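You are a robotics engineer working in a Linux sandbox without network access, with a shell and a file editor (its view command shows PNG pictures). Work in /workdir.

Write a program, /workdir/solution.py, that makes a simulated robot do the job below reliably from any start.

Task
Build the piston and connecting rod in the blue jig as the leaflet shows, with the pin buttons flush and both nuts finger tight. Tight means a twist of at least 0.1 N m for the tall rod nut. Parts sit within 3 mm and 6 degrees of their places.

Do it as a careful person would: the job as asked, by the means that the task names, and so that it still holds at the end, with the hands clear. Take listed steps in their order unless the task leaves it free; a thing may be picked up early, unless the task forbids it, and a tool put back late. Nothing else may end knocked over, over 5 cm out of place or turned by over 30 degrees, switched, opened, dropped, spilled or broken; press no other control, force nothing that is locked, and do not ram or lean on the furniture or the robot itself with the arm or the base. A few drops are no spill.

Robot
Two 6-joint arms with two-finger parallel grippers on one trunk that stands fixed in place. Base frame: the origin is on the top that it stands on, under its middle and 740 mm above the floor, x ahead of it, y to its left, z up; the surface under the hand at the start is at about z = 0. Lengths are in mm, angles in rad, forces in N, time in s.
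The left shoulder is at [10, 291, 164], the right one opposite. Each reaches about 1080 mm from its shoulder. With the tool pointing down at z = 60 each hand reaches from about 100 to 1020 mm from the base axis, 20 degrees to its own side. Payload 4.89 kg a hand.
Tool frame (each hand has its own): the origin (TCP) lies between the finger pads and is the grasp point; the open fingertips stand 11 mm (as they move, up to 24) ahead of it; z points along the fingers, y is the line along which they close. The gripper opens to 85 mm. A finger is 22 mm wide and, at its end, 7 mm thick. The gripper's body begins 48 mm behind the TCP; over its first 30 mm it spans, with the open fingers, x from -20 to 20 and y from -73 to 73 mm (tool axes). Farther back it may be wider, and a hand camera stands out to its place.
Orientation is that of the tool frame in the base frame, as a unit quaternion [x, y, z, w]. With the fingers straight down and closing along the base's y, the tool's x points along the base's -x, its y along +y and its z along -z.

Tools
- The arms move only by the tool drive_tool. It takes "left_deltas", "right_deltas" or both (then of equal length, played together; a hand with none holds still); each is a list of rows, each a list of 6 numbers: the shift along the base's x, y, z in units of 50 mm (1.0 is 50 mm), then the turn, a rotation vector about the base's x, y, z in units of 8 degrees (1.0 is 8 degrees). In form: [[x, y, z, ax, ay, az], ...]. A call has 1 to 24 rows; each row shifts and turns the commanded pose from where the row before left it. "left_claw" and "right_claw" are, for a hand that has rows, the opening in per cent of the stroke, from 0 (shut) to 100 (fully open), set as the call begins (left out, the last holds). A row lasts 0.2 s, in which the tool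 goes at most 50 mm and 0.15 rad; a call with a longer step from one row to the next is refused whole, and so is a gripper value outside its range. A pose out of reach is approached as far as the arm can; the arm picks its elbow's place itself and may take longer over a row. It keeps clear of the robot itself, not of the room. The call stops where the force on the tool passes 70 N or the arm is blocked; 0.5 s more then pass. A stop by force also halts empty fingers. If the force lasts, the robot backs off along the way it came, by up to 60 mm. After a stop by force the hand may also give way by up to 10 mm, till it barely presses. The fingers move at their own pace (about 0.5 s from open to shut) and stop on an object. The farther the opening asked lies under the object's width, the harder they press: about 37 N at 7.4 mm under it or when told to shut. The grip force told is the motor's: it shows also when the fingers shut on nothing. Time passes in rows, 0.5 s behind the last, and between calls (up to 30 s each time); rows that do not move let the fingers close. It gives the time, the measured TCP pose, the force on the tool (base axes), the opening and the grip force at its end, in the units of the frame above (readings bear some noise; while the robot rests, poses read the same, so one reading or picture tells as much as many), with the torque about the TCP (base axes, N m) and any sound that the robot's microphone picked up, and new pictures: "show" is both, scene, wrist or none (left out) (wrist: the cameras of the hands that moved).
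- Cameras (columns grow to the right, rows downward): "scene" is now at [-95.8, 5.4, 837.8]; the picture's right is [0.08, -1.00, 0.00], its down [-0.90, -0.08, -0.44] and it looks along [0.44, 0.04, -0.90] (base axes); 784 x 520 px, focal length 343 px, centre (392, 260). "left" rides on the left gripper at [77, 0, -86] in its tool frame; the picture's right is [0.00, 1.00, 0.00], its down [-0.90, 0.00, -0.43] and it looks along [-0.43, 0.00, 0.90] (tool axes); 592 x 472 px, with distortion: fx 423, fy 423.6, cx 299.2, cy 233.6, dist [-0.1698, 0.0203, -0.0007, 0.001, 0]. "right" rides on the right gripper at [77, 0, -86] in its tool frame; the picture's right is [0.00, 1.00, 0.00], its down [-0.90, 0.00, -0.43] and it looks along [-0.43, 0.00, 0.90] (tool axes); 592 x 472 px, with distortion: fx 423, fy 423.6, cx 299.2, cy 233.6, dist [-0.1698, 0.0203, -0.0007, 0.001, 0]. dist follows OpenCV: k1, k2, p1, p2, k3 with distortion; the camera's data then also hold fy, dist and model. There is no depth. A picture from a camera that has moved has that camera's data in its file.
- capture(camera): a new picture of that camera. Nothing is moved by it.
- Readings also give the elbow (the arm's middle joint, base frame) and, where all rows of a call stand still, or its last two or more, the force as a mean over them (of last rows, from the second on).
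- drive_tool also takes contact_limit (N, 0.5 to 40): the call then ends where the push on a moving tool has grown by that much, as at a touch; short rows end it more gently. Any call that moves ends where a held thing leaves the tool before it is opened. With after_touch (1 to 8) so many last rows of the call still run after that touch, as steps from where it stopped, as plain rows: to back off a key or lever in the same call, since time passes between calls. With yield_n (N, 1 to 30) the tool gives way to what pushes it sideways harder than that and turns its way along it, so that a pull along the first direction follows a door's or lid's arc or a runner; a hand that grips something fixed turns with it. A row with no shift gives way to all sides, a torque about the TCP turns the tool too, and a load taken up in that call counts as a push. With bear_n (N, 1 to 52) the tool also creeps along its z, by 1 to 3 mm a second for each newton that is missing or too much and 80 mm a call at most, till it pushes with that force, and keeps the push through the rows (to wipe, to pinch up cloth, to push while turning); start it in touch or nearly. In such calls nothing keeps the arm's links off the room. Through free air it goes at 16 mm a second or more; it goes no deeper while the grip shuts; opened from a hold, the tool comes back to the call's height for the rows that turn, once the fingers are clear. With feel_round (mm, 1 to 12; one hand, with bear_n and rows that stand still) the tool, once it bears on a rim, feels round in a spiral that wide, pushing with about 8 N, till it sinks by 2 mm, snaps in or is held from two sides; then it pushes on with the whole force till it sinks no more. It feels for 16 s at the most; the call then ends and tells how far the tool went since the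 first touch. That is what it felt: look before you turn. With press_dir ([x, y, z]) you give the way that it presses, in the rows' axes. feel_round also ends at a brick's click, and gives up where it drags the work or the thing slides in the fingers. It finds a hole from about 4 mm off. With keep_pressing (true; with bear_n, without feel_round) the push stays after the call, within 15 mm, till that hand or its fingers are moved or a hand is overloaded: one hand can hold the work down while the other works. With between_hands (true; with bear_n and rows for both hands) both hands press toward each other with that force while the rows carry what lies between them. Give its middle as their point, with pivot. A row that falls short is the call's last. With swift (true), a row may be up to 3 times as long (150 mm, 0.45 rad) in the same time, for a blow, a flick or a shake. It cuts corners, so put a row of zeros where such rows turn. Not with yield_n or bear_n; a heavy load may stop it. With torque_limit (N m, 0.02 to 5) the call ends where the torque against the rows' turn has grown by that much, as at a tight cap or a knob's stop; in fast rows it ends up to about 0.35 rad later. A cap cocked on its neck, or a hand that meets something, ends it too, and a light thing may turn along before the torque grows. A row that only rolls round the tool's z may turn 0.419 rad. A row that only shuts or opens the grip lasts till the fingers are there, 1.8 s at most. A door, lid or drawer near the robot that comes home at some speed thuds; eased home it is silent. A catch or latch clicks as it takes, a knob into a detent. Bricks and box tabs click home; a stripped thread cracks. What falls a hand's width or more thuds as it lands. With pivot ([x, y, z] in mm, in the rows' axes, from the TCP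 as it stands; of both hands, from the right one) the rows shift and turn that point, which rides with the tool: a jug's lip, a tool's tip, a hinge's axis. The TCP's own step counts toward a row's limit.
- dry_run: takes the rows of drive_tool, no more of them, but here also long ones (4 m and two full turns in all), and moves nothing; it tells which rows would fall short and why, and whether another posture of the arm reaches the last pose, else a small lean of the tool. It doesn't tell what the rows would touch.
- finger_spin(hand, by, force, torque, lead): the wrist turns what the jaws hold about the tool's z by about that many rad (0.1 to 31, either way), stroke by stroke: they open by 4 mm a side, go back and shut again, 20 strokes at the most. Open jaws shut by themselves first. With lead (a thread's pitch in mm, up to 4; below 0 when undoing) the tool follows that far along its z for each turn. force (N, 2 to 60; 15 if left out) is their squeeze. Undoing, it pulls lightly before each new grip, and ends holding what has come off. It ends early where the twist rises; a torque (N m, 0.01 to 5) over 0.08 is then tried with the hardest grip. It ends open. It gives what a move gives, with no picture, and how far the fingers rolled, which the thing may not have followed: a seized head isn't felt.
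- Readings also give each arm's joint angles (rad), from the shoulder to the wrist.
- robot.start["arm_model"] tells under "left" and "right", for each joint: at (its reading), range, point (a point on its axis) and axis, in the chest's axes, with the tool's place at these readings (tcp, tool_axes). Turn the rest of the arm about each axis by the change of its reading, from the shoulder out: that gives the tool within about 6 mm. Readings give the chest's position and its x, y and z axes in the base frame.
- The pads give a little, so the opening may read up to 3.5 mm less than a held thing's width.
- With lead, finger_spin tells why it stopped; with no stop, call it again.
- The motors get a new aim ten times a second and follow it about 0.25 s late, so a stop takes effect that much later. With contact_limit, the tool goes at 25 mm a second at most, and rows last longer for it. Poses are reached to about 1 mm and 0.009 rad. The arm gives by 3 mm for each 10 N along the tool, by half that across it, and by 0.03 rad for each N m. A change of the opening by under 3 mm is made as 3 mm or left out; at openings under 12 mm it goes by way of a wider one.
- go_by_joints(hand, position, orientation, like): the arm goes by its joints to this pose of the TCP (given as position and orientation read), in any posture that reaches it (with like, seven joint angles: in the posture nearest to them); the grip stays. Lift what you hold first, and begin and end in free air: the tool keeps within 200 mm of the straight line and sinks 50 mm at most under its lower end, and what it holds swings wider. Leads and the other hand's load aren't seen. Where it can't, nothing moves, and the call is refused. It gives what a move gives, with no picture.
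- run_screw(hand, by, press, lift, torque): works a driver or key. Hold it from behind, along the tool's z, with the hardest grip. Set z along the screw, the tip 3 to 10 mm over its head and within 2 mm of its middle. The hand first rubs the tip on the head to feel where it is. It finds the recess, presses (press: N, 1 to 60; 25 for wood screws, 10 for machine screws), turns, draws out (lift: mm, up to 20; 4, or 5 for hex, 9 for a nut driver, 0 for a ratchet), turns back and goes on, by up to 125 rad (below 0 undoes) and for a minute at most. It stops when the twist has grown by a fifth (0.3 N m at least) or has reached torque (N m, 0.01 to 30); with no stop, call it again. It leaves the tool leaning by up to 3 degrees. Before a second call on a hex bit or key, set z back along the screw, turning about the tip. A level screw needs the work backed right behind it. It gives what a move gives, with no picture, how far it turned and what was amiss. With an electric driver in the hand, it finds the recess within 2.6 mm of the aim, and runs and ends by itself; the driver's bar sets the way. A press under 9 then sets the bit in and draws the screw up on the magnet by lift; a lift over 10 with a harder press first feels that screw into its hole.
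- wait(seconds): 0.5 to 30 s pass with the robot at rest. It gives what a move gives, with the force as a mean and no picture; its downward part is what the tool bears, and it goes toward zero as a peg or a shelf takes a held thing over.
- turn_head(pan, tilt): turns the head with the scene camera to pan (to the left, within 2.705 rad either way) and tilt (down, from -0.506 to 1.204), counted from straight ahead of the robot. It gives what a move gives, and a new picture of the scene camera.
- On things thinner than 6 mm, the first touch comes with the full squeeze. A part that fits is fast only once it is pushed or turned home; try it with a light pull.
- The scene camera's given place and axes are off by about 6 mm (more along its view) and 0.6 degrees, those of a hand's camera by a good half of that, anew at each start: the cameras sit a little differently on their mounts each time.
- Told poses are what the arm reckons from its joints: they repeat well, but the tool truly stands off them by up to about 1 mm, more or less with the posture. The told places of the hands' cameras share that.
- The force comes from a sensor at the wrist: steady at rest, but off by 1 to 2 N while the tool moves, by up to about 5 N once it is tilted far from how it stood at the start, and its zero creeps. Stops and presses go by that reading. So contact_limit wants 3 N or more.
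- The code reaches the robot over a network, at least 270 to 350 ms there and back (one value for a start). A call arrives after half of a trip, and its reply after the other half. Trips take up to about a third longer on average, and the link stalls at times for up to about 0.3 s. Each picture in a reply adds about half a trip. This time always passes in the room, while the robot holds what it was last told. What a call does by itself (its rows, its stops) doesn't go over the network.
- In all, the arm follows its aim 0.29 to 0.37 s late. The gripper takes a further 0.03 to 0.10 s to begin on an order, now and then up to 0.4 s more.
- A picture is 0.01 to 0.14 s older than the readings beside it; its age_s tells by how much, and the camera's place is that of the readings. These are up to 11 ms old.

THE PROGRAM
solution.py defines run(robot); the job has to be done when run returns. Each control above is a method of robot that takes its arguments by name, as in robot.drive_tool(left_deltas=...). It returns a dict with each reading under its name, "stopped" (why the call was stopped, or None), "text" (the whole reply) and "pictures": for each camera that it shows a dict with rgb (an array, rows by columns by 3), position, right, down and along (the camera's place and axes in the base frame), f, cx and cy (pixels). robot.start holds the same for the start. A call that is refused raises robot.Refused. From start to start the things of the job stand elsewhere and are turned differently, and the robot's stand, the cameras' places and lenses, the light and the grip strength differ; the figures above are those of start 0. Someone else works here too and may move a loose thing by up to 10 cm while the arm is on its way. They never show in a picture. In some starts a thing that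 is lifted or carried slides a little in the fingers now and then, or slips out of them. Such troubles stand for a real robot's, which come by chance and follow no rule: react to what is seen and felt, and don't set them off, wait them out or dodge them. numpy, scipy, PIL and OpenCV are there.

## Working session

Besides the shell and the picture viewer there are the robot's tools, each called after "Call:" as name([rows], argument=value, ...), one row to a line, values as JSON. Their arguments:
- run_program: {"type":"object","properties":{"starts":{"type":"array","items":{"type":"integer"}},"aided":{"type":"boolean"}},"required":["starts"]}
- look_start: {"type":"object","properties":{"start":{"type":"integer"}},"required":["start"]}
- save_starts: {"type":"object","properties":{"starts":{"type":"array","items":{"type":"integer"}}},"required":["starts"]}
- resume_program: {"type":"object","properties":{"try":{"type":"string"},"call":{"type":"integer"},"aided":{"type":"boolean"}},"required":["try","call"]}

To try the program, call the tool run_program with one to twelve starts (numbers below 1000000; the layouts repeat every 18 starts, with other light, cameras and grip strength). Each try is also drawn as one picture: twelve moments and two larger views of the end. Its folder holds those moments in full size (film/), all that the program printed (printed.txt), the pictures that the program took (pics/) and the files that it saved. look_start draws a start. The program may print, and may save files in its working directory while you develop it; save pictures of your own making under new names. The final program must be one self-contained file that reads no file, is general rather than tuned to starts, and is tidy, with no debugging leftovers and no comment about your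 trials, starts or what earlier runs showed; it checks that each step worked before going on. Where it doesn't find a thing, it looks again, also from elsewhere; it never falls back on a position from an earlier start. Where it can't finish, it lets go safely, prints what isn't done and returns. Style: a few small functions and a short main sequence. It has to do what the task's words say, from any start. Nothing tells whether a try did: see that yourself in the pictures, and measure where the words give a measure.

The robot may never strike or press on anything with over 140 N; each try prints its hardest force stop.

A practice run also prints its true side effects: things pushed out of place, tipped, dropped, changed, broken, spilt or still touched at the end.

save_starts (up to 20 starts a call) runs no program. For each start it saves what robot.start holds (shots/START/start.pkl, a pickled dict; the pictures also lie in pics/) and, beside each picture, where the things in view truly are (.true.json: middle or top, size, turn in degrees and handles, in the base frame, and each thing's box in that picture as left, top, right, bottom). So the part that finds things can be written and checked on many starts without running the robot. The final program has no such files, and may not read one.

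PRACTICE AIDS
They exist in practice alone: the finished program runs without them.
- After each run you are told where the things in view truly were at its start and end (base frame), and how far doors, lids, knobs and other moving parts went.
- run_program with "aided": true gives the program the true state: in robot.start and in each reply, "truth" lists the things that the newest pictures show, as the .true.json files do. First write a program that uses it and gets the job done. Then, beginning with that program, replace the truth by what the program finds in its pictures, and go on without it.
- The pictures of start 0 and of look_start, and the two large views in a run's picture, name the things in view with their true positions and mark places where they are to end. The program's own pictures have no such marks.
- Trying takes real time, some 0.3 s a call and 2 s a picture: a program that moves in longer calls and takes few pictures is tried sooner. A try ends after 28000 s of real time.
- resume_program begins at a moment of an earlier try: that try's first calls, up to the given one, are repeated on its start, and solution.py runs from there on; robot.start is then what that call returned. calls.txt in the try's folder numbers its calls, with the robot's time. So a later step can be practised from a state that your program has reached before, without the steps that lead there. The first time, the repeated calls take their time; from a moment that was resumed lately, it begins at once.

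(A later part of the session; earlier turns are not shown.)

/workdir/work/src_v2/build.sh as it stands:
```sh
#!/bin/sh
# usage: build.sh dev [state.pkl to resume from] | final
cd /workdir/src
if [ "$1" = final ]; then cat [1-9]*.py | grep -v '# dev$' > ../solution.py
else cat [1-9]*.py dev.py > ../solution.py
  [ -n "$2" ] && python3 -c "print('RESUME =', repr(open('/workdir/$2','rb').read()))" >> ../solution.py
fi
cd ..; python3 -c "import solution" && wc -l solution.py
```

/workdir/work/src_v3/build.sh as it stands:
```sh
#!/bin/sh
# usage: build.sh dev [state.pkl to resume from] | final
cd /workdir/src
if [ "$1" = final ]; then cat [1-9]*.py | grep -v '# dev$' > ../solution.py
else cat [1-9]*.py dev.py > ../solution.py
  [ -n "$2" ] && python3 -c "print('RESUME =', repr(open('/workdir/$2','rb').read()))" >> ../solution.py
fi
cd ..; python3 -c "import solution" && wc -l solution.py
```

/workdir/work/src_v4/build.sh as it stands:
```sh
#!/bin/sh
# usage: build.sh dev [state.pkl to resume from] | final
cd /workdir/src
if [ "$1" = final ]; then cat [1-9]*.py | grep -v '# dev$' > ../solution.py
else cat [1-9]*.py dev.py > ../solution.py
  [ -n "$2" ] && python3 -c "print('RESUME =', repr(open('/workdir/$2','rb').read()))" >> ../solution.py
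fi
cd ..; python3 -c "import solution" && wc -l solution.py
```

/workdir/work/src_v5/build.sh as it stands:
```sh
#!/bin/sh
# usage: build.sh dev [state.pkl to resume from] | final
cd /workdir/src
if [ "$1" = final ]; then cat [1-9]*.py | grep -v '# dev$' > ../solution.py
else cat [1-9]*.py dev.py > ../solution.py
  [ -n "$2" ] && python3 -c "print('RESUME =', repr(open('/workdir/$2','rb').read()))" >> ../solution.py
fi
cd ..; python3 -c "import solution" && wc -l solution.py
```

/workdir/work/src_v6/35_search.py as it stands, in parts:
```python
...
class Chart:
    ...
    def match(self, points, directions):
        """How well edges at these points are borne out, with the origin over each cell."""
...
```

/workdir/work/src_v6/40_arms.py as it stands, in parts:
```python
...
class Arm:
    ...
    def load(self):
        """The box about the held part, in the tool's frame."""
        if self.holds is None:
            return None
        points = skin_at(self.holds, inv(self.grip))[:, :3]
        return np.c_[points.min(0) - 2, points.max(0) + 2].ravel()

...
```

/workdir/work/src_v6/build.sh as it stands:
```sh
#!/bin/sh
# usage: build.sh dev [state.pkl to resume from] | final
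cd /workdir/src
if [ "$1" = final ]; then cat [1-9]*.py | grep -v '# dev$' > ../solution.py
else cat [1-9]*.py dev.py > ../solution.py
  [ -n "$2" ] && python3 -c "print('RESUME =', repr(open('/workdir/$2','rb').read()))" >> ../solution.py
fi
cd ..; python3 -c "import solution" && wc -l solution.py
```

```bash
cd /workdir; cat work/t_stand.py work/t_loc.py work/dv.py
```

```text
"""plans for a button standing on its head"""
import sys,pickle,time,numpy as np
sys.path.insert(0,'/workdir/work'); from dv import *
class R:
    class Refused(Exception): pass
v,d=get(sys.argv[1],int(sys.argv[2])); name=sys.argv[3]
from scipy.spatial.transform import Rotation
R.start={}
for k in S.SIDES:
    p=S.pose_of(k,(20,330,600,0,0,0)); R.start.update({k+'_position':p[:3,3],k+'_orientation':Rotation.from_matrix(p[:3,:3]).as_quat(),k+'_width':85})
cell=S.Cell(R); cell.things=d['things']; cell.kept=d['kept']; cell.built=d['built']
print(S.fmt(cell.things[name]))
from itertools import islice
for step in range(3):
    t=time.time(); goal=S.goal_of(cell,name)
    direct=list(islice(S.plans(cell,name,[goal],cell.arms),1)); print('direct',len(direct))
    if direct: break
    ps=list(islice(S.plans(cell,name,S.spare_goals(cell,name,goal),cell.arms),4))
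    for arm,grasp,g in ps: print(arm.side,S.fmt(grasp.pose),grasp.width,S.fmt(g.pose),'axis',g.pose[:3,1].round(2),S.tilts([cell.things[name],g.pose],[grasp],180).ravel().round(),'%.1fs'%(time.time()-t))
    g=ps[0][2].pose; a=g[:3,1]
    cell.things[name]=S.shift(*g[:2,3])@S.turn('z',S.heading(a)-90)@S.resting(S.shape_of(name),S.LYING_BUTTON)
"""t_loc.py run name x,y views : locate a part in saved views"""
import sys,numpy as np,time
sys.path.insert(0,'/workdir/work'); from dv import *
run,name=sys.argv[1],sys.argv[2]; xy=np.array(eval(sys.argv[3])+(0,),float)
ims=[]
for group in sys.argv[4:]:
    vs=[get(run,int(n)) for n in group.split(',')]; views=[v for v,_ in vs]; d=vs[-1][1]
    t=time.time(); pose,q=S.locate(name,S.shape_of(name),views,solid(d,[name]),S.around(xy,20 if len(views)>1 else 140))
    c=S.apply(pose,S.middle(S.shape_of(name)))
    print(group,S.fmt(pose),'centre',c.round(1),'axis y',pose[:3,1].round(2),'q %.2f'%q,'%.1fs'%(time.time()-t))
    for v in views: ims.append(overlay(v,[S.shape_of(name).at(pose)],None,4,(c,45))[::-1,::-1])
sheet(ims,4)
"""dv.py run n[,n..] [-s scale] [-r radius] : overlays of saved views; crops round the TCP"""
import sys,glob,pickle,re,numpy as np,cv2
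sys.path.insert(0,'/workdir'); sys.path.insert(0,'/workdir/work')
import solution as S
from data import overlay,sheet
from PIL import Image
def get(run,n):
    d=pickle.load(open(f'/workdir/runs/{run}/views/{n:03d}.pkl','rb'))
    pics=sorted(p for p in glob.glob(f'/workdir/runs/{run}/pics/*.png') if not p.split('/')[-1].startswith('000'))
    v=S.View.__new__(S.View); v.__dict__.update(d['meta']); v.field=None
    v.raw=np.asarray(Image.open(pics[n-1]).convert('RGB')); v.image=cv2.GaussianBlur(v.raw.astype(np.float32),(0,0),0.7)
    other='left' if d['side']=='right' else 'right'
    bars=[S.MAST]+S.links(d['side'],d['poses'][d['side']])[:3]+S.links(other,d['poses'][other])
    v.blind=sum((S.bar(*l) for l in bars),S.finger_shape(v.opening).at(v.tool)).triangles
    return v,d
def solid(d,without=()): return sum((S.shape_of(n).at(p) for n,p in d['things'].items() if n not in without),S.Shape())
if __name__=='__main__':
    a=sys.argv; opt=lambda k,x: float(a[a.index(k)+1]) if k in a else x
    ims=[]
    for n in map(int,a[2].split(',')):
        v,d=get(a[1],n); sol=solid(d)
        if d['holds']: sol=sol+S.shape_of(d['holds']).at(v.tool@np.linalg.inv(d['grip']))
        r=opt('-r',0)
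        im=overlay(v,[] if '-n' in a else [sol],None,opt('-s',1),(S.apply(v.tool,(opt('-x',0),0,opt('-z',25))),r) if r else None)
        ims.append(im[::-1,::-1])
    sheet(ims,int(opt('-c',3)))
```

```bash
cd /workdir && src/build.sh dev && sed -n 40,80p runs/027_start62/log.txt; ls runs/027_start62 runs/027_start62/pics | head -30; cat work/fake.py
```

```text
2010 solution.py
 203.2 pic 21 left rrod(176 213 80 t0)
 207.7 pic 22 left rrod(176 213 80 t0)
 212.3 pic 23 left rrod(176 213 80 t0)
 221.6 pic 24 left rrod(176 213 80 t0)
 221.6 set up left [222.1 30.7 -0.9 | -0.0 -0.0 180.0] (0.00 0.00 0.90)
 221.6 locate rack [175.9 214.1 0.0 | 0.0 -0.0 157.5] 0.81
 221.6 SETBACK the right camera does not agree with the jig
 221.6 UNFINISHED the right camera does not agree with the jig
 248.1 SETBACK the right arm has no way out
 251.0 SETBACK the right arm has no way out
 254.1 SETBACK the right arm has no way out
 257.4 SETBACK the right arm has no way out
 259.7 SETBACK the right arm has no way out
 262.0 SETBACK the right arm has no way out
 264.3 SETBACK the right arm has no way out
 266.7 SETBACK the right arm has no way out
 269.0 SETBACK the right arm has no way out
 271.3 SETBACK the right arm has no way out
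 273.7 SETBACK the right arm has no way out
 276.0 SETBACK the right arm has no way out
runs/027_start62:
calls.txt
film
film.png
log.txt
moves.txt
pics
printed.txt
solution.py
state13.pkl
views

runs/027_start62/pics:
000_left.json
000_left.png
000_right.json
000_right.png
000_scene.json
000_scene.png
029_left.json
029_left.png
032_left.json
032_left.png
036_left.json
036_left.png
039_left.json
039_left.png
043_left.json
043_left.png
047_left.json
"""kinematic dry run of the planner: fake.py layouts..."""
import sys,pickle,time,os,numpy as np
sys.path.insert(0,'/workdir'); import solution as S
from numpy.linalg import inv
from scipy.spatial.transform import Rotation
class Fake:
    class Refused(Exception): pass
    def __init__(s):
        s.pose={k:S.pose_of(k,(-30,330,600,0,0,0)) for k in S.SIDES}; s.w={k:85 for k in S.SIDES}; s.t=0; s.start=s.read(); s.next_width=0
    def read(s,stopped=None):
        r=dict(t=s.t,stopped=stopped,text='')
        for k in S.SIDES: r.update({k+'_position':s.pose[k][:3,3].copy(),k+'_orientation':Rotation.from_matrix(s.pose[k][:3,:3]).as_quat(),k+'_width':s.w[k],k+'_force':[0,0,0]})
        return r
    def drive_tool(s,**a):
        for k in S.SIDES:
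            rows=a.get(k+'_deltas',[]); assert len(rows)<=24
            for row in rows:
                st=np.array(row)*S.ROW_UNITS
                assert np.linalg.norm(st[:3])<=50.01 and (np.linalg.norm(st[3:])<8.6 or np.linalg.norm(st[3:5])<0.5 and abs(st[5])<24),st
                s.pose[k]=S.stepped(s.pose[k],st); s.t+=0.2
            if k+'_claw' in a: s.w[k]=a[k+'_claw']*.85 or s.next_width
        s.t+=1; return s.read()
    def dry_run(s,**a): return {'every row is in reach':1}
    def finger_spin(s,**a): return s.read('rose to the torque')
LOG=[]
S.note=lambda *a: LOG.append(a); S.watch=S.checkpoint=S.dropped=lambda *a:None
S.draw_out=lambda cell,arm,board: arm.move([S.frame(18*cell.things[board][:3,:3]@S.OUT)@arm.aim])
for i in map(int,sys.argv[1:]):
    robot=Fake(); things=pickle.load(open(f'/workdir/work/things{i}.pkl','rb')); LOG.clear()
    if (inv(things['jig'])@things['pin board'])[1,3]>0: things['jig']=things['jig']@S.turn('z',180)
    def survey(cell):
        for n,p in things.items(): cell.place(n,p)
        return True
    S.survey=survey
    class V: tool=np.eye(4)
    S.Cell.look=lambda s,arm: V
    def confirm(cell,name,view): robot.next_width=[l for l in LOG if l[0]=='take'][-1][-2].width if 0 else S._w
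    S.confirm=confirm
    old=getattr(S,'_plans',None) or S.plans; S._plans=old
    def plans(*a):
        for p in old(*a): S._w=p[1].width; yield p
    S.plans=plans
    S.grip_seen=lambda cell,arm,view: arm.grip
    S.sighted=lambda *a: np.eye(4)
    S.inspect=lambda cell,arm,name,goal: cell.place(name,goal.pose)
    S.shows_brass=lambda *a: True
    h=[0]
    def nut_height(*a): h[0]+=1; return 7.5*(h[0]%2)
    S.nut_height=nut_height
    S.find=lambda cell,name,*a: cell.place(name,cell.last_seen[name])
    t=time.process_time(); S.run(robot)
    out=[]
    for l in LOG:
        if l[0]=='take':
            kind=S.kind_of(l[1]); out.append('%s:%s c%d t%s'%(l[1].replace('first ','1').replace('second ','2')[:6],l[2][0],l[5],'/'.join('%.0f'%x for x in l[6])))
        if l[0] in('SETBACK','UNFINISHED'): out.append(str(l[1]))
    print(i,'cpu %.0f sim %.0f'%(time.process_time()-t,robot.t),' '.join(out),flush=True)
```

View /workdir/runs/027_start62/pics/000_scene.png

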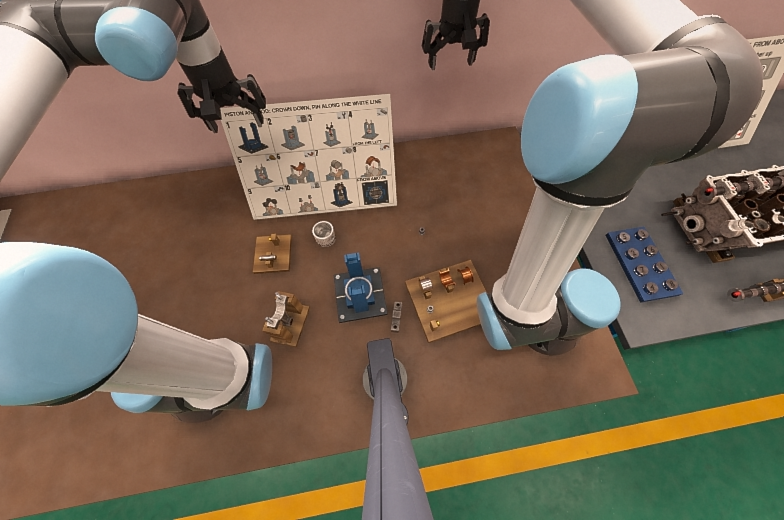

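```bash
cd /workdir && python3 - <<'E'
import glob,json,re
seen={}
for f in glob.glob('runs/*_start*/pics/000_*t.json')+glob.glob('shots/*/pics/000_*t.json'):
    m=re.search(r'start(\d+)/|shots/(\d+)/',f); n=int(m.group(1) or m.group(2))
    d=json.load(open(f)); seen.setdefault(n,{})[f[-10:-5]]=[round(x) for x in d['position']]
for n in sorted(seen): print(n,n%18,seen[n].get('_left'),seen[n].get('right'),end=' | ')
E
```

```text
0 0 [382, 120, 477] [413, -369, 408] | 1 1 [565, 228, 391] [454, -182, 475] | 2 2 [244, 747, 468] [309, 34, 463] | 3 3 [477, -90, 388] [461, -554, 418] | 4 4 [479, 79, 464] [509, -407, 459] | 5 5 [484, -32, 412] [362, -422, 478] | 6 6 [482, -49, 413] [458, -551, 464] | 7 7 [386, 106, 492] [524, -410, 454] | 8 8 [457, 170, 423] [532, -322, 441] | 9 9 [485, -15, 410] [430, -579, 402] | 10 10 [479, 79, 450] [468, -516, 413] | 11 11 [478, 77, 396] [375, -480, 402] | 12 12 [397, 37, 491] [489, -541, 447] | 13 13 [426, 251, 425] [380, -133, 484] | 14 14 [479, 66, 395] [387, -402, 480] | 15 15 [471, 125, 408] [397, -299, 466] | 16 16 [479, 60, 464] [485, -411, 457] | 17 17 [485, 9, 441] [532, -481, 449] | 19 1 [459, 169, 469] [419, -264, 429] | 20 2 [258, 758, 446] [485, 9, 407] | 23 5 [398, -14, 492] [444, -558, 420] | 25 7 [383, 118, 477] [414, -271, 397] | 26 8 [464, 145, 422] [448, -202, 422] | 30 12 [389, 87, 467] [377, -448, 486] | 39 3 [484, -9, 414] [372, -622, 420] | 40 4 [481, 70, 415] [424, -376, 462] | 42 6 [483, 31, 439] [385, -394, 443] | 43 7 [475, 109, 397] [416, -267, 469] | 45 9 [484, -30, 431] [388, -488, 477] | 47 11 [483, 21, 431] [438, -515, 456] | 48 12 [396, 19, 483] [472, -393, 449] | 50 14 [476, 87, 400] [342, -448, 428] | 51 15 [467, 140, 411] [422, -256, 421] | 54 0 [394, 66, 486] [458, -454, 461] | 55 1 [442, 214, 455] [520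, -327, 419] | 56 2 [237, 745, 480] [398, 32, 480] | 57 3 [397, -12, 481] [310, -511, 444] | 58 4 [477, 90, 421] [508, -483, 418] | 59 5 [308, -46, 443] [346, -554, 446] | 61 7 [457, 176, 464] [500, -403, 468] | 62 8 [440, 220, 418] [574, -278, 403] | 64 10 [390, 79, 467] [544, -422, 393] | 67 13 [422, 255, 482] [476, -89, 393] | 70 16 [465, 144, 437] [411, -372, 437] | 71 17 [483, 42, 450] [405, -509, 423] | 
```

```bash
cd /workdir && cat > work/lg.py <<'E'
import sys,re
run,t0,t1=sys.argv[1],float(sys.argv[2]),float(sys.argv[3])
skip=sys.argv[4].split(',') if len(sys.argv)>4 else []
for l in open(f'/workdir/runs/{run}/log.txt'):
    m=re.match(r'\s*([\d.]+) (\S+)',l)
    if m and t0<=float(m.group(1))<=t1 and m.group(2) not in skip: print(l.rstrip()[:210])
E
for r in 54 55 57 58 59 64 67 70 71; do echo "== $r"; grep -E "SETBACK|DROPPED|UNFIN|=====" runs/027_start$r/log.txt | sed -E 's/ cpu.*//; s/SETBACK the//; s/=====/>/' | cut -c1-70 | awk '{k=$0; sub(/^ *[0-9.]+ /,"",k); if(k==p){c++}else{if(p!="")printf "%s%s; ", q, (c>1?" x" c:""); p=k; q=$0; c=1}} END{print q (c>1?" x" c:"")}' | tr -s ' '; done
```

```text
== 54
 0.0 > finding the things; 105.2 > piston; 189.1 > rod; 232.1 > pin; 293.5 > pin buttons; 387.0 first button is not in its place; 581.6 second button is not in its place; 602.5 second button cannot be taken x10; 790.0 UNFINISHED the second button cannot be taken
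== 55
 0.0 > finding the things; 163.6 > piston; 210.4 > rod; 261.2 > pin; 324.3 > pin buttons; 341.5 first button cannot be taken; 446.2 left arm did not get there (stopped in row 13 (left hand): the; 842.3 UNFINISHED the first button was not found
== 57
 0.0 > finding the things; 102.3 > piston; 171.9 > rod; 215.7 > pin; 311.0 > pin buttons; 559.4 second button is not in its place; 665.6 > lower shell; 709.9 > gauge; 732.4 DROPPED gauge [313.5 -132.1 260.0 | 1.8 180.0 0.2]; 732.4 SETBACK dropped on purpose; 747.8 > upper shell; 802.4 > cap; 835.1 right arm did not get there (stopped in row 5 (right hand): th; 894.2 > first nut; 934.1 right arm did not get there (stopped in row 11 (right hand): t; 1138.2 > pressing the shaken buttons back; 1175.5 > second nut; 1323.1 > pressing the buttons flush
== 58
 0.0 > finding the things; 101.1 > piston; 184.9 > rod; 224.8 > pin; 282.1 > pin buttons; 328.7 first button sticks in its post; 519.7 first button is not in its place; 778.2 > lower shell; 825.1 > gauge; 861.1 > upper shell; 902.2 > cap; 934.0 > first nut; 967.0 DROPPED first nut [273.4 -111.4 258.0 | -74.0 150.8 8.6]; 967.0 SETBACK dropped on purpose; 1029.9 fingers missed the first nut; 1067.0 first nut is not where it was; 1116.7 fingers missed the first nut x2; 1197.6 first nut is not where it was x7; 1416.6 UNFINISHED the first nut is not where it was
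== 59
 0.0 > finding the things; 103.1 > piston; 187.0 > rod; 223.1 > pin; 304.7 > pin buttons; 549.8 second button is not in its place; 662.3 > lower shell; 708.2 > gauge; 742.2 > upper shell; 785.6 > cap; 934.8 > first nut; 972.5 DROPPED first nut [125.2 -71.0 259.9 | 90.2 -155.7 0.2]; 972.5 SETBACK dropped on purpose; 1016.1 fingers missed the first nut x11; 1505.5 UNFINISHED the fingers missed the first nut
== 64
 0.0 > finding the things; 106.2 > piston; 175.1 > rod; 210.4 > pin; 288.9 > pin buttons; 463.6 second button is not in its place; 485.3 second button cannot be taken x9; 984.1 right arm has no way out; 1081.4 second button cannot be taken; 1081.4 UNFINISHED the second button cannot be taken
== 67
 0.0 > finding the things; 108.5 > piston; 182.4 > rod; 222.1 > pin; 284.2 > pin buttons; 370.9 first button is not in its place; 413.8 first button cannot be taken x11; 672.0 UNFINISHED the first button cannot be taken
== 70
 0.0 > finding the things; 104.5 > piston; 171.1 > rod; 210.8 > pin; 269.9 > pin buttons; 360.4 first button is not in its place; 536.1 > lower shell; 583.5 > gauge; 619.1 > upper shell; 651.3 upper shell slipped out of the fingers; 709.7 > cap; 739.3 right arm did not get there (stopped in row 9 (right hand): th; 783.1 right arm did not get there (stopped in row 13 (right hand): t; 1113.5 left arm did not get there (stopped in row 2 (left hand): the ; 1113.5 re is nowhere to put the cap x2; 1113.5 UNFINISHED there is nowhere to put the cap; 1113.5 re is nowhere to put the cap x12
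== 71
 0.0 > finding the things; 103.5 > piston; 170.7 > rod; 207.6 > pin; 263.3 > pin buttons; 428.3 > lower shell; 475.6 > gauge; 509.8 > upper shell; 553.1 > cap; 592.1 > first nut; 740.2 > pressing the shaken buttons back; 785.4 > second nut; 807.3 second nut is not where it was; 862.7 DROPPED second nut [319.3 -267.5 259.4 | -5.0 -166.4 7.5]; 862.7 SETBACK dropped on purpose; 961.6 fingers missed the second nut x2; 1263.2 left arm did not get there (stopped in row 1 (left hand): the ; 1434.0 UNFINISHED the left arm did not get there (stopped in row 1 (le
```

```bash
cd /workdir && python3 work/lg.py 027_start57 709 960; echo; python3 work/lg.py 027_start70 619 1114
```

```text
 709.9 pic 47 right lshell(271 -70 139 t2)
 709.9 sighted jig [-0.4 0.1 0.2 | -0.0 -0.0 0.0] 0.72
 709.9 inspect lower shell [-0.0 -0.1 -0.0 | 0.0 1.7 0.4] 0.54
 709.9 ===== gauge cpu 156.38 MB 109 282 01:43
 718.7 take gauge right [0.0 -0.0 19.0 | 0.0 -180.0 -0.0] 40 0 (0.00 0.00)
 718.7 pic 48 right piston -1 t0 on pin -3 t8 button -22 t90
 718.7 confirm bearing board [-0.2 -0.1 0.2 | -0.0 0.0 -0.0] 0.72
 718.7 confirm gauge [-0.0 0.1 -0.0 | 0.0 -0.0 -0.2] 0.53
 731.1 SOUND ['thud']
 732.4 DROPPED gauge [313.5 -132.1 260.0 | 1.8 180.0 0.2]
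 732.4 SETBACK dropped on purpose
 737.5 pic 49 right ggauge(108 -254 13 t90)
 737.5 locate gauge [271.4 -75.4 151.5 | -0.6 2.5 179.7] 0.57
 742.5 pic 50 right ggauge(108 -254 13 t90)
 747.8 pic 51 right ggauge(108 -254 13 t90)
 747.8 closely gauge [271.2 -69.2 151.3 | 0.0 -0.0 0.0] 0.55
 747.8 tumbled [271.1 -68.6 151.5 | -1.9 -162.4 4.5] 0.55
 747.8 ===== upper shell cpu 163.73 MB 110 282 01:44
 768.0 take upper shell right [0.0 0.0 -41.9 | -0.0 -0.0 180.0] 39.20 20.40 (0.00 0.00)
 768.0 pic 52 right piston -1 t0 on pin -3 t8 button -22 t90
 768.0 confirm bearing board [0.2 -5.7 -0.0 | 0.0 -0.0 0.9] 0.36
 768.0 confirm upper shell [0.1 0.4 0.0 | -0.0 -0.0 -0.1] 0.48
 790.2 pic 53 right TRUE-belief (0.46 -0.66 -1.4) tilt 180 yaw -90.00
 790.2 in hand upper shell (-1.1 0.08 0.25 0.03 -2.5 -0.03) -> (-0.03 0.08 1.0) 0.58
 790.2 sighted jig [0.2 -0.2 0.1 | -0.0 0.0 -0.1] 0.71
 798.4 feed upper shell (0.00 0.00 0.00) 1.57 (-0.20 0.50 0.00) BORE pis -0.6 pin -2.6 but -21.6
 802.4 pic 54 right ushell(272 -69 163 t179)
 802.4 sighted jig [0.2 0.0 0.1 | -0.0 0.0 -0.1] 0.71
 802.4 inspect upper shell [0.1 0.4 0.3 | 0.7 0.3 -0.1] 0.60
 802.4 ===== cap cpu 171.94 MB 110 282 01:46
 818.9 take cap right [0.0 0.0 18.3 | 127.3 -127.3 0.0] 85 0 (0.00 0.00)
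 818.9 pic 55 right
 818.9 confirm cap [0.2 0.6 0.1 | -0.0 0.0 -0.0] 0.57
 835.1 STOP right [417.0 -157.8 191.6 | 164.4 73.0 0.0] stopped in row 5 (right hand): the held thing left the tool; the commanded pose is now the measured one
 835.1 SETBACK the right arm did not get there (stopped in row 5 (right hand): the held thing left the tool; the commanded pose is now the measured )
 841.0 pic 56 right ccap(423 -161 18 t0)
 841.0 locate cap [423.5 -160.9 0.0 | -0.0 0.0 -36.7] 0.91
 847.6 pic 57 right ccap(423 -161 18 t0)
 853.1 pic 58 right ccap(423 -161 18 t0)
 853.1 closely cap [423.0 -161.0 0.0 | 0.0 -0.0 143.4] 0.78
 867.1 take cap right [0.0 0.0 18.3 | 127.3 -127.3 0.0] 85 0 (0.00 0.00)
 867.1 pic 59 right
 867.1 confirm cap [-0.1 0.6 0.2 | -0.0 -0.0 -0.1] 0.59
 883.9 pic 60 right TRUE-belief (0.59 0.10 -1.1) tilt 0 yaw 90.00
 883.9 in hand cap (-0.01 -0.90 -0.68 0.66 -0.10 0.39) -> (-0.03 -0.62 -0.16) 0.57
 883.9 sighted jig [-0.1 0.4 0.1 | 0.0 -0.0 -0.0] 0.62
 890.3 feed cap (0.00 0.00 0.00) -0.28 (-0.60 0.70 1.1) BORE pis -0.6 pin -2.6 but -21.6
 894.2 pic 61 right ccap(273 -69 169 t0)
 894.2 sighted jig [-0.4 0.5 0.0 | 0.0 -0.0 0.0] 0.59
 894.2 inspect cap [-0.2 0.4 -0.8 | -0.3 -0.7 0.4] 0.46
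 894.2 ===== first nut cpu 185.93 MB 110 282 01:48
 894.2 fault right right hand would fall short: row 6, 7, 8, 9 (row 6: the arm would meet the robot's body; short by 134.0 mm and 0.0 rad; another posture of the arm rea
 894.2 fault right right hand would fall short: row 6, 7, 8, 9 (row 6: the arm would meet the robot's body; short by 134.0 mm and 0.0 rad; another posture of the arm rea
 894.2 fault right right hand would fall short: row 9, 10, 11, 12, 13, 14 (row 9: the arm would meet the robot's body; short by 193.0 mm and 0.0 rad; another posture of
 894.2 fault right right hand would fall short: row 9, 10, 11 (row 9: the arm would meet the robot's body; short by 193.0 mm and 0.0 rad; another posture of the arm reac
 894.2 fault right right hand would fall short: row 9, 10 (row 9: the arm would meet the robot's body; short by 175.0 mm and 0.0 rad; another posture of the arm reaches
 894.2 fault right right hand would fall short: row 9, 10 (row 9: the arm would meet the robot's body; short by 175.0 mm and 0.0 rad; another posture of the arm reaches
 894.2 fault right right hand would fall short: row 9, 10 (row 9: the arm would meet the robot's body; short by 172.0 mm and 0.0 rad; another posture of the arm reaches
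 894.2 fault right right hand would fall short: row 6, 7, 8, 9 (row 6: the arm would meet the robot's body; short by 116.0 mm and 0.0 rad; another posture of the arm rea
 894.2 fault right right hand would fall short: row 9, 10, 11, 12, 13, 14 (row 9: the arm would meet the robot's body; short by 197.0 mm and 0.0 rad; another posture of
 894.2 fault right right hand would fall short: row 9, 10, 11 (row 9: the arm would meet the robot's body; short by 197.0 mm and 0.0 rad; another posture of the arm reac
 894.2 fault right right hand would fall short: row 9, 10, 11 (row 9: the arm would meet the robot's body; short by 182.0 mm and 0.0 rad; another posture of the arm reac
 894.2 fault right right hand would fall short: row 9, 10 (row 9: the arm would meet the robot's body; short by 143.0 mm and 0.0 rad; another posture of the arm reaches
 894.2 fault right right hand would fall short: row 9, 10, 11, 12, 13, 14 (row 9: the arm would meet the robot's body; short by 199.0 mm and 0.0 rad; another posture of
 894.2 fault right right hand would fall short: row 9, 10, 11 (row 9: the arm would meet the robot's body; short by 199.0 mm and 0.0 rad; another posture of the arm reac
 894.2 fault right right hand would fall short: row 9, 10, 11, 12, 13, 14 (row 9: the arm would meet the robot's body; short by 199.0 mm and 0.0 rad; another posture of
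 894.2 fault right right hand would fall short: row 9, 10, 11, 12, 13, 14 (row 9: the arm would meet the robot's body; short by 199.0 mm and 0.0 rad; another posture of
 894.2 fault right right hand would fall short: row 9, 10, 11 (row 9: the arm would meet the robot's body; short by 194.0 mm and 0.0 rad; another posture of the arm reac
 918.5 take first nut right [15.8 -9.1 27.7 | -39.0 -145.5 -10.4] 29 76 (30.0 30.0)
 918.5 pic 62 right
 918.5 confirm first nut [0.2 0.1 0.0 | 0.0 -0.0 1.8] 0.77
 934.1 STOP right [286.4 -167.5 258.1 | 114.5 -107.5 30.4] stopped in row 11 (right hand): the held thing left the tool; the commanded pose is now the measured one
 934.1 SOUND ['thud']
 934.1 SETBACK the right arm did not get there (stopped in row 11 (right hand): the held thing left the tool; the commanded pose is now the measured)
 939.2 pic 63 right fnut(279 -276 20 t0)
 939.2 locate first nut [278.4 -276.8 12.3 | 0.0 0.0 41.7] 0.77
 946.2 pic 64 right fnut(279 -276 20 t0)
 951.6 pic 65 right fnut(279 -276 20 t0)
 951.6 closely first nut [278.7 -276.1 12.3 | 0.0 -0.0 42.3] 0.86

 619.1 pic 46 right ggauge(272 -18 150 t1)
 619.1 sighted jig [-0.2 0.3 0.1 | 0.0 -0.0 -0.1] 0.71
 619.1 inspect gauge [0.4 0.3 0.1 | -0.4 0.0 0.0] 0.64
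 619.1 ===== upper shell cpu 137.43 MB 109 282 01:42
 631.2 take upper shell right [-0.0 0.0 -41.9 | 0.0 0.0 -0.0] 39.20 20.40 (0.00 0.00)
 631.2 pic 47 right piston -2 t0 on pin -2 t0 button -21 t90
 631.2 confirm bearing board [0.2 0.3 0.2 | 0.0 -0.0 0.0] 0.76
 631.2 confirm upper shell [-0.1 -0.4 -0.1 | -0.0 -0.0 0.3] 0.69
 646.7 pic 48 right TRUE-belief (0.96 0.91 -1.5) tilt 180 yaw -89.00
 646.7 in hand upper shell (0.91 -0.11 0.23 -0.20 0.38 0.05) -> (0.05 -0.19 1.4) 0.60
 646.7 sighted jig [-0.3 -0.1 0.0 | 0.0 -0.0 0.1] 0.75
 651.3 feed upper shell (0.00 0.00 0.00) 25.78 (-0.20 0.50 0.50) BORE pis -1.5 pin -1.5 but -20.5
 651.3 SETBACK the upper shell slipped out of the fingers
 658.9 pic 49 right ushell(273 -13 163 t174)
 658.9 locate upper shell [272.2 -13.7 150.9 | 0.0 -180.0 0.0] 0.73
 664.7 pic 50 right ushell(273 -13 163 t174)
 670.1 pic 51 right ushell(273 -13 163 t174)
 670.1 closely upper shell [272.3 -14.5 151.9 | 175.2 0.2 -2.2] 0.77
 688.4 take upper shell right [0.0 0.0 -41.9 | -0.0 -0.0 180.0] 39.20 20.40 (5.0 0.00)
 688.4 pic 52 right piston -2 t0 on pin -2 t0 button -21 t90
 688.4 confirm upper shell [0.6 0.3 -0.1 | 0.0 -0.0 0.3] 0.62
 699.5 pic 53 right TRUE-belief (1.1 1.1 -2.5) tilt 178 yaw -90.00
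 699.5 in hand upper shell (0.67 -0.11 -0.19 -0.13 2.3 0.02) -> (0.01 -0.15 0.10) 0.61
 699.5 sighted jig [-0.2 -0.0 -0.0 | -0.0 -0.0 0.1] 0.77
 705.6 feed upper shell (0.00 0.00 0.00) 1.34 (0.10 -0.20 0.70) BORE pis -1.5 pin -1.5 but -20.5
 709.7 pic 54 right ushell(272 -20 162 t180)
 709.7 sighted jig [-0.5 0.0 0.1 | -0.0 -0.0 -0.1] 0.73
 709.7 inspect upper shell [0.2 0.5 -0.8 | -0.9 0.2 -0.1] 0.73
 709.7 ===== cap cpu 160.64 MB 109 282 01:44
 722.5 take cap right [0.0 2.8 21.2 | -110.4 110.4 29.6] 85 8 (30.0 30.0)
 722.5 pic 55 right
 722.5 confirm cap [0.2 1.6 0.3 | -0.0 -0.0 -0.3] 0.68
 739.3 STOP right [280.2 -96.1 259.7 | 121.0 100.8 -32.6] stopped in row 9 (right hand): the held thing left the tool; the commanded pose is now the measured one
 739.3 SOUND ['thud']
 739.3 SETBACK the right arm did not get there (stopped in row 9 (right hand): the held thing left the tool; the commanded pose is now the measured )
 745.6 pic 56 right ccap(341 -97 18 t180)
 745.6 locate cap [340.8 -97.5 35.1 | 114.0 137.2 -0.3] 0.72
 751.1 pic 57 right ccap(341 -97 18 t180)
 756.6 pic 58 right ccap(341 -97 18 t180)
 756.6 closely cap [340.6 -97.9 34.8 | 138.6 -114.9 0.0] 0.71
 765.8 take cap right [-0.0 -10.9 0.2 | -11.8 11.8 89.4] 85 20 (15.0 15.0)
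 765.8 pic 59 right
 765.8 confirm cap [-0.1 -0.4 -0.1 | -0.0 -0.0 0.3] 0.61
 783.1 STOP right [155.1 140.5 222.5 | -83.2 -144.0 -11.1] stopped in row 13 (right hand): the held thing left the tool; the commanded pose is now the measured one
 783.1 SOUND ['thud']
 783.1 SETBACK the right arm did not get there (stopped in row 13 (right hand): the held thing left the tool; the commanded pose is now the measured)
 788.5 pic 60 right ccap(143 157 18 t180)
 788.5 locate cap [143.1 156.6 34.9 | 176.2 35.1 0.4] 0.81
 801.4 pic 61 left ccap(143 157 18 t180)
 807.0 pic 62 left ccap(143 157 18 t180)
 807.0 closely cap [143.4 155.9 34.8 | -176.5 -35.5 -0.0] 0.63
 814.8 take cap left [-0.0 -0.0 1.7 | -0.0 0.0 90.0] 85 0 (0.00 0.00)
 814.8 pic 63 left
 814.8 confirm cap [-0.1 -1.0 -0.1 | 0.0 0.0 0.5] 0.49
 828.5 pic 64 left TRUE-belief (0.36 0.95 -1.2) tilt 180 yaw 120.00
 828.5 in hand cap (0.25 -0.47 1.0 -0.25 -0.09 0.20) -> (0.15 -0.29 0.77) 0.55
 839.4 pic 65 left ccap(150 150 18 t180)
 839.4 inspect cap [-0.7 0.3 -0.8 | 0.2 0.3 0.5] 0.58
 846.0 take cap left [-0.0 -0.0 1.7 | -0.0 0.0 90.0] 85 0 (0.34 0.00)
 846.0 pic 66 left
 846.0 confirm cap [-0.0 -0.1 -0.1 | 0.0 -0.0 -0.0] 0.58
 856.6 pic 67 left TRUE-belief (-0.52 1.8 -4.8) tilt 180 yaw 120.00
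 856.6 in hand cap (-0.06 0.06 -3.3 -0.11 0.08 0.15) -> (-0.04 0.02 -3.2) 0.58
 866.3 pic 68 left ccap(150 150 18 t180)
 866.3 inspect cap [0.1 0.3 -0.9 | 0.2 0.1 0.4] 0.59
 873.1 take cap left [-0.0 -0.0 1.7 | -0.0 0.0 90.0] 85 0 (0.23 0.00)
 873.1 pic 69 left
 873.1 confirm cap [0.1 0.1 -0.1 | -0.0 0.0 0.0] 0.59
 888.2 pic 70 left TRUE-belief (-0.65 0.84 -1.1) tilt 179 yaw 120.00
 888.2 in hand cap (-0.00 -0.09 1.0 0.02 0.21 0.05) -> (-0.01 -0.06 1.00) 0.53
 898.7 pic 71 left ccap(150 150 18 t180)
 898.7 inspect cap [-0.7 -0.1 -1.1 | 0.2 0.4 0.0] 0.62
 905.2 take cap left [-0.0 -0.0 1.7 | -0.0 0.0 90.0] 85 0 (0.41 0.00)
 905.2 pic 72 left
 905.2 confirm cap [-0.1 0.0 -0.1 | 0.0 -0.0 -0.0] 0.66
 929.5 pic 73 left TRUE-belief (0.47 0.24 -1.9) tilt 180 yaw 150.00
 929.5 in hand cap (0.38 -0.27 0.36 -0.28 -0.12 0.46) -> (0.23 -0.17 0.13) 0.57
 940.1 pic 74 left
 940.1 inspect cap [-0.7 0.1 -1.0 | 0.3 0.2 0.1] 0.60
 952.7 take cap left [0.0 11.5 9.8 | 35.2 35.2 -84.9] 85 8 (45.3 45.0)
 952.7 pic 75 left
 952.7 confirm cap [-0.1 0.4 -0.1 | 0.0 -0.0 -0.1] 0.69
 967.6 pic 76 left TRUE-belief (-0.29 1.0 -2.6) tilt 90 yaw 134.00
 967.6 in hand cap (0.21 0.20 -0.95 0.14 0.10 0.02) -> (0.06 0.11 -0.98) 0.66
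 976.2 pic 77 left ccap(150 150 10 t90)
 976.2 inspect cap [0.0 1.0 0.2 | 2.0 -0.6 0.2] 0.28
 983.5 pic 78 left ccap(150 150 10 t90)
 983.5 locate cap [165.9 157.9 9.8 | 80.9 -46.8 -46.8] 0.91
 991.2 pic 79 left ccap(150 150 10 t90)
 996.7 pic 80 left ccap(150 150 10 t90)
 996.7 closely cap [165.3 158.3 10.6 | 81.2 -46.9 -46.6] 0.79
1009.7 take cap left [0.0 8.3 10.0 | 69.3 -69.3 69.3] 85 0 (0.28 0.00)
1009.7 pic 81 left
1009.7 confirm cap [-0.0 0.1 -0.9 | 0.0 -0.1 0.0] 0.70
1021.8 pic 82 left TRUE-belief (-0.66 0.56 -1.2) tilt 90 yaw -143.00
1021.8 in hand cap (0.52 0.28 -0.39 0.71 -1.1 0.03) -> (0.22 0.10 -0.37) 0.61
1032.8 pic 83 left ccap(149 149 10 t90)
1032.8 inspect cap [1.1 1.1 0.6 | 1.1 -0.0 -0.3] 0.73
1045.4 take cap left [0.0 8.3 10.0 | 69.3 -69.3 69.3] 85 0 (1.1 0.00)
1045.4 pic 84 left
1045.4 confirm cap [0.1 0.1 0.0 | -0.0 0.0 -0.0] 0.73
1057.9 pic 85 left TRUE-belief (-0.91 0.23 -0.89) tilt 89 yaw -96.00
1057.9 in hand cap (0.18 0.19 -0.66 -0.08 -0.09 0.01) -> (0.12 0.12 -0.52) 0.60
1066.6 pic 86 left ccap(149 149 10 t90)
1066.6 inspect cap [0.2 -0.9 0.4 | -2.2 0.3 -0.6] 0.37
1073.2 pic 87 left ccap(149 149 10 t90)
1073.2 locate cap [157.9 162.3 8.8 | 85.8 -23.1 -24.0] 0.89
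1081.7 pic 88 left ccap(149 149 10 t90)
1087.2 pic 89 left ccap(149 149 10 t90)
1087.2 closely cap [158.1 163.3 11.0 | 88.1 -23.3 -24.1] 0.80
1098.4 take cap left [0.0 8.3 10.0 | 69.3 -69.3 69.3] 85 0 (0.63 0.00)
1098.4 pic 90 left
1098.4 confirm cap [0.2 -0.1 -0.3 | -0.0 0.2 -0.0] 0.72
1113.5 STOP left [153.9 154.6 109.8 | 90.2 -155.5 -1.1] stopped in row 2 (left hand): the held thing left the tool; the commanded pose is now the measured one
1113.5 SETBACK the left arm did not get there (stopped in row 2 (left hand): the held thing left the tool; the commanded pose is now the measured o)
1113.5 SETBACK there is nowhere to put the cap
1113.5 SETBACK there is nowhere to put the cap
1113.5 UNFINISHED there is nowhere to put the cap
1113.5 SETBACK there is nowhere to put the cap
1113.5 SETBACK there is nowhere to put the cap
1113.5 SETBACK there is nowhere to put the cap
1113.5 SETBACK there is nowhere to put the cap
1113.5 SETBACK there is nowhere to put the cap
1113.5 SETBACK there is nowhere to put the cap
1113.5 SETBACK there is nowhere to put the cap
1113.5 SETBACK there is nowhere to put the cap
1113.5 SETBACK there is nowhere to put the cap
1113.5 SETBACK there is nowhere to put the cap
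1113.5 SETBACK there is nowhere to put the cap
1113.5 SETBACK there is nowhere to put the cap
```

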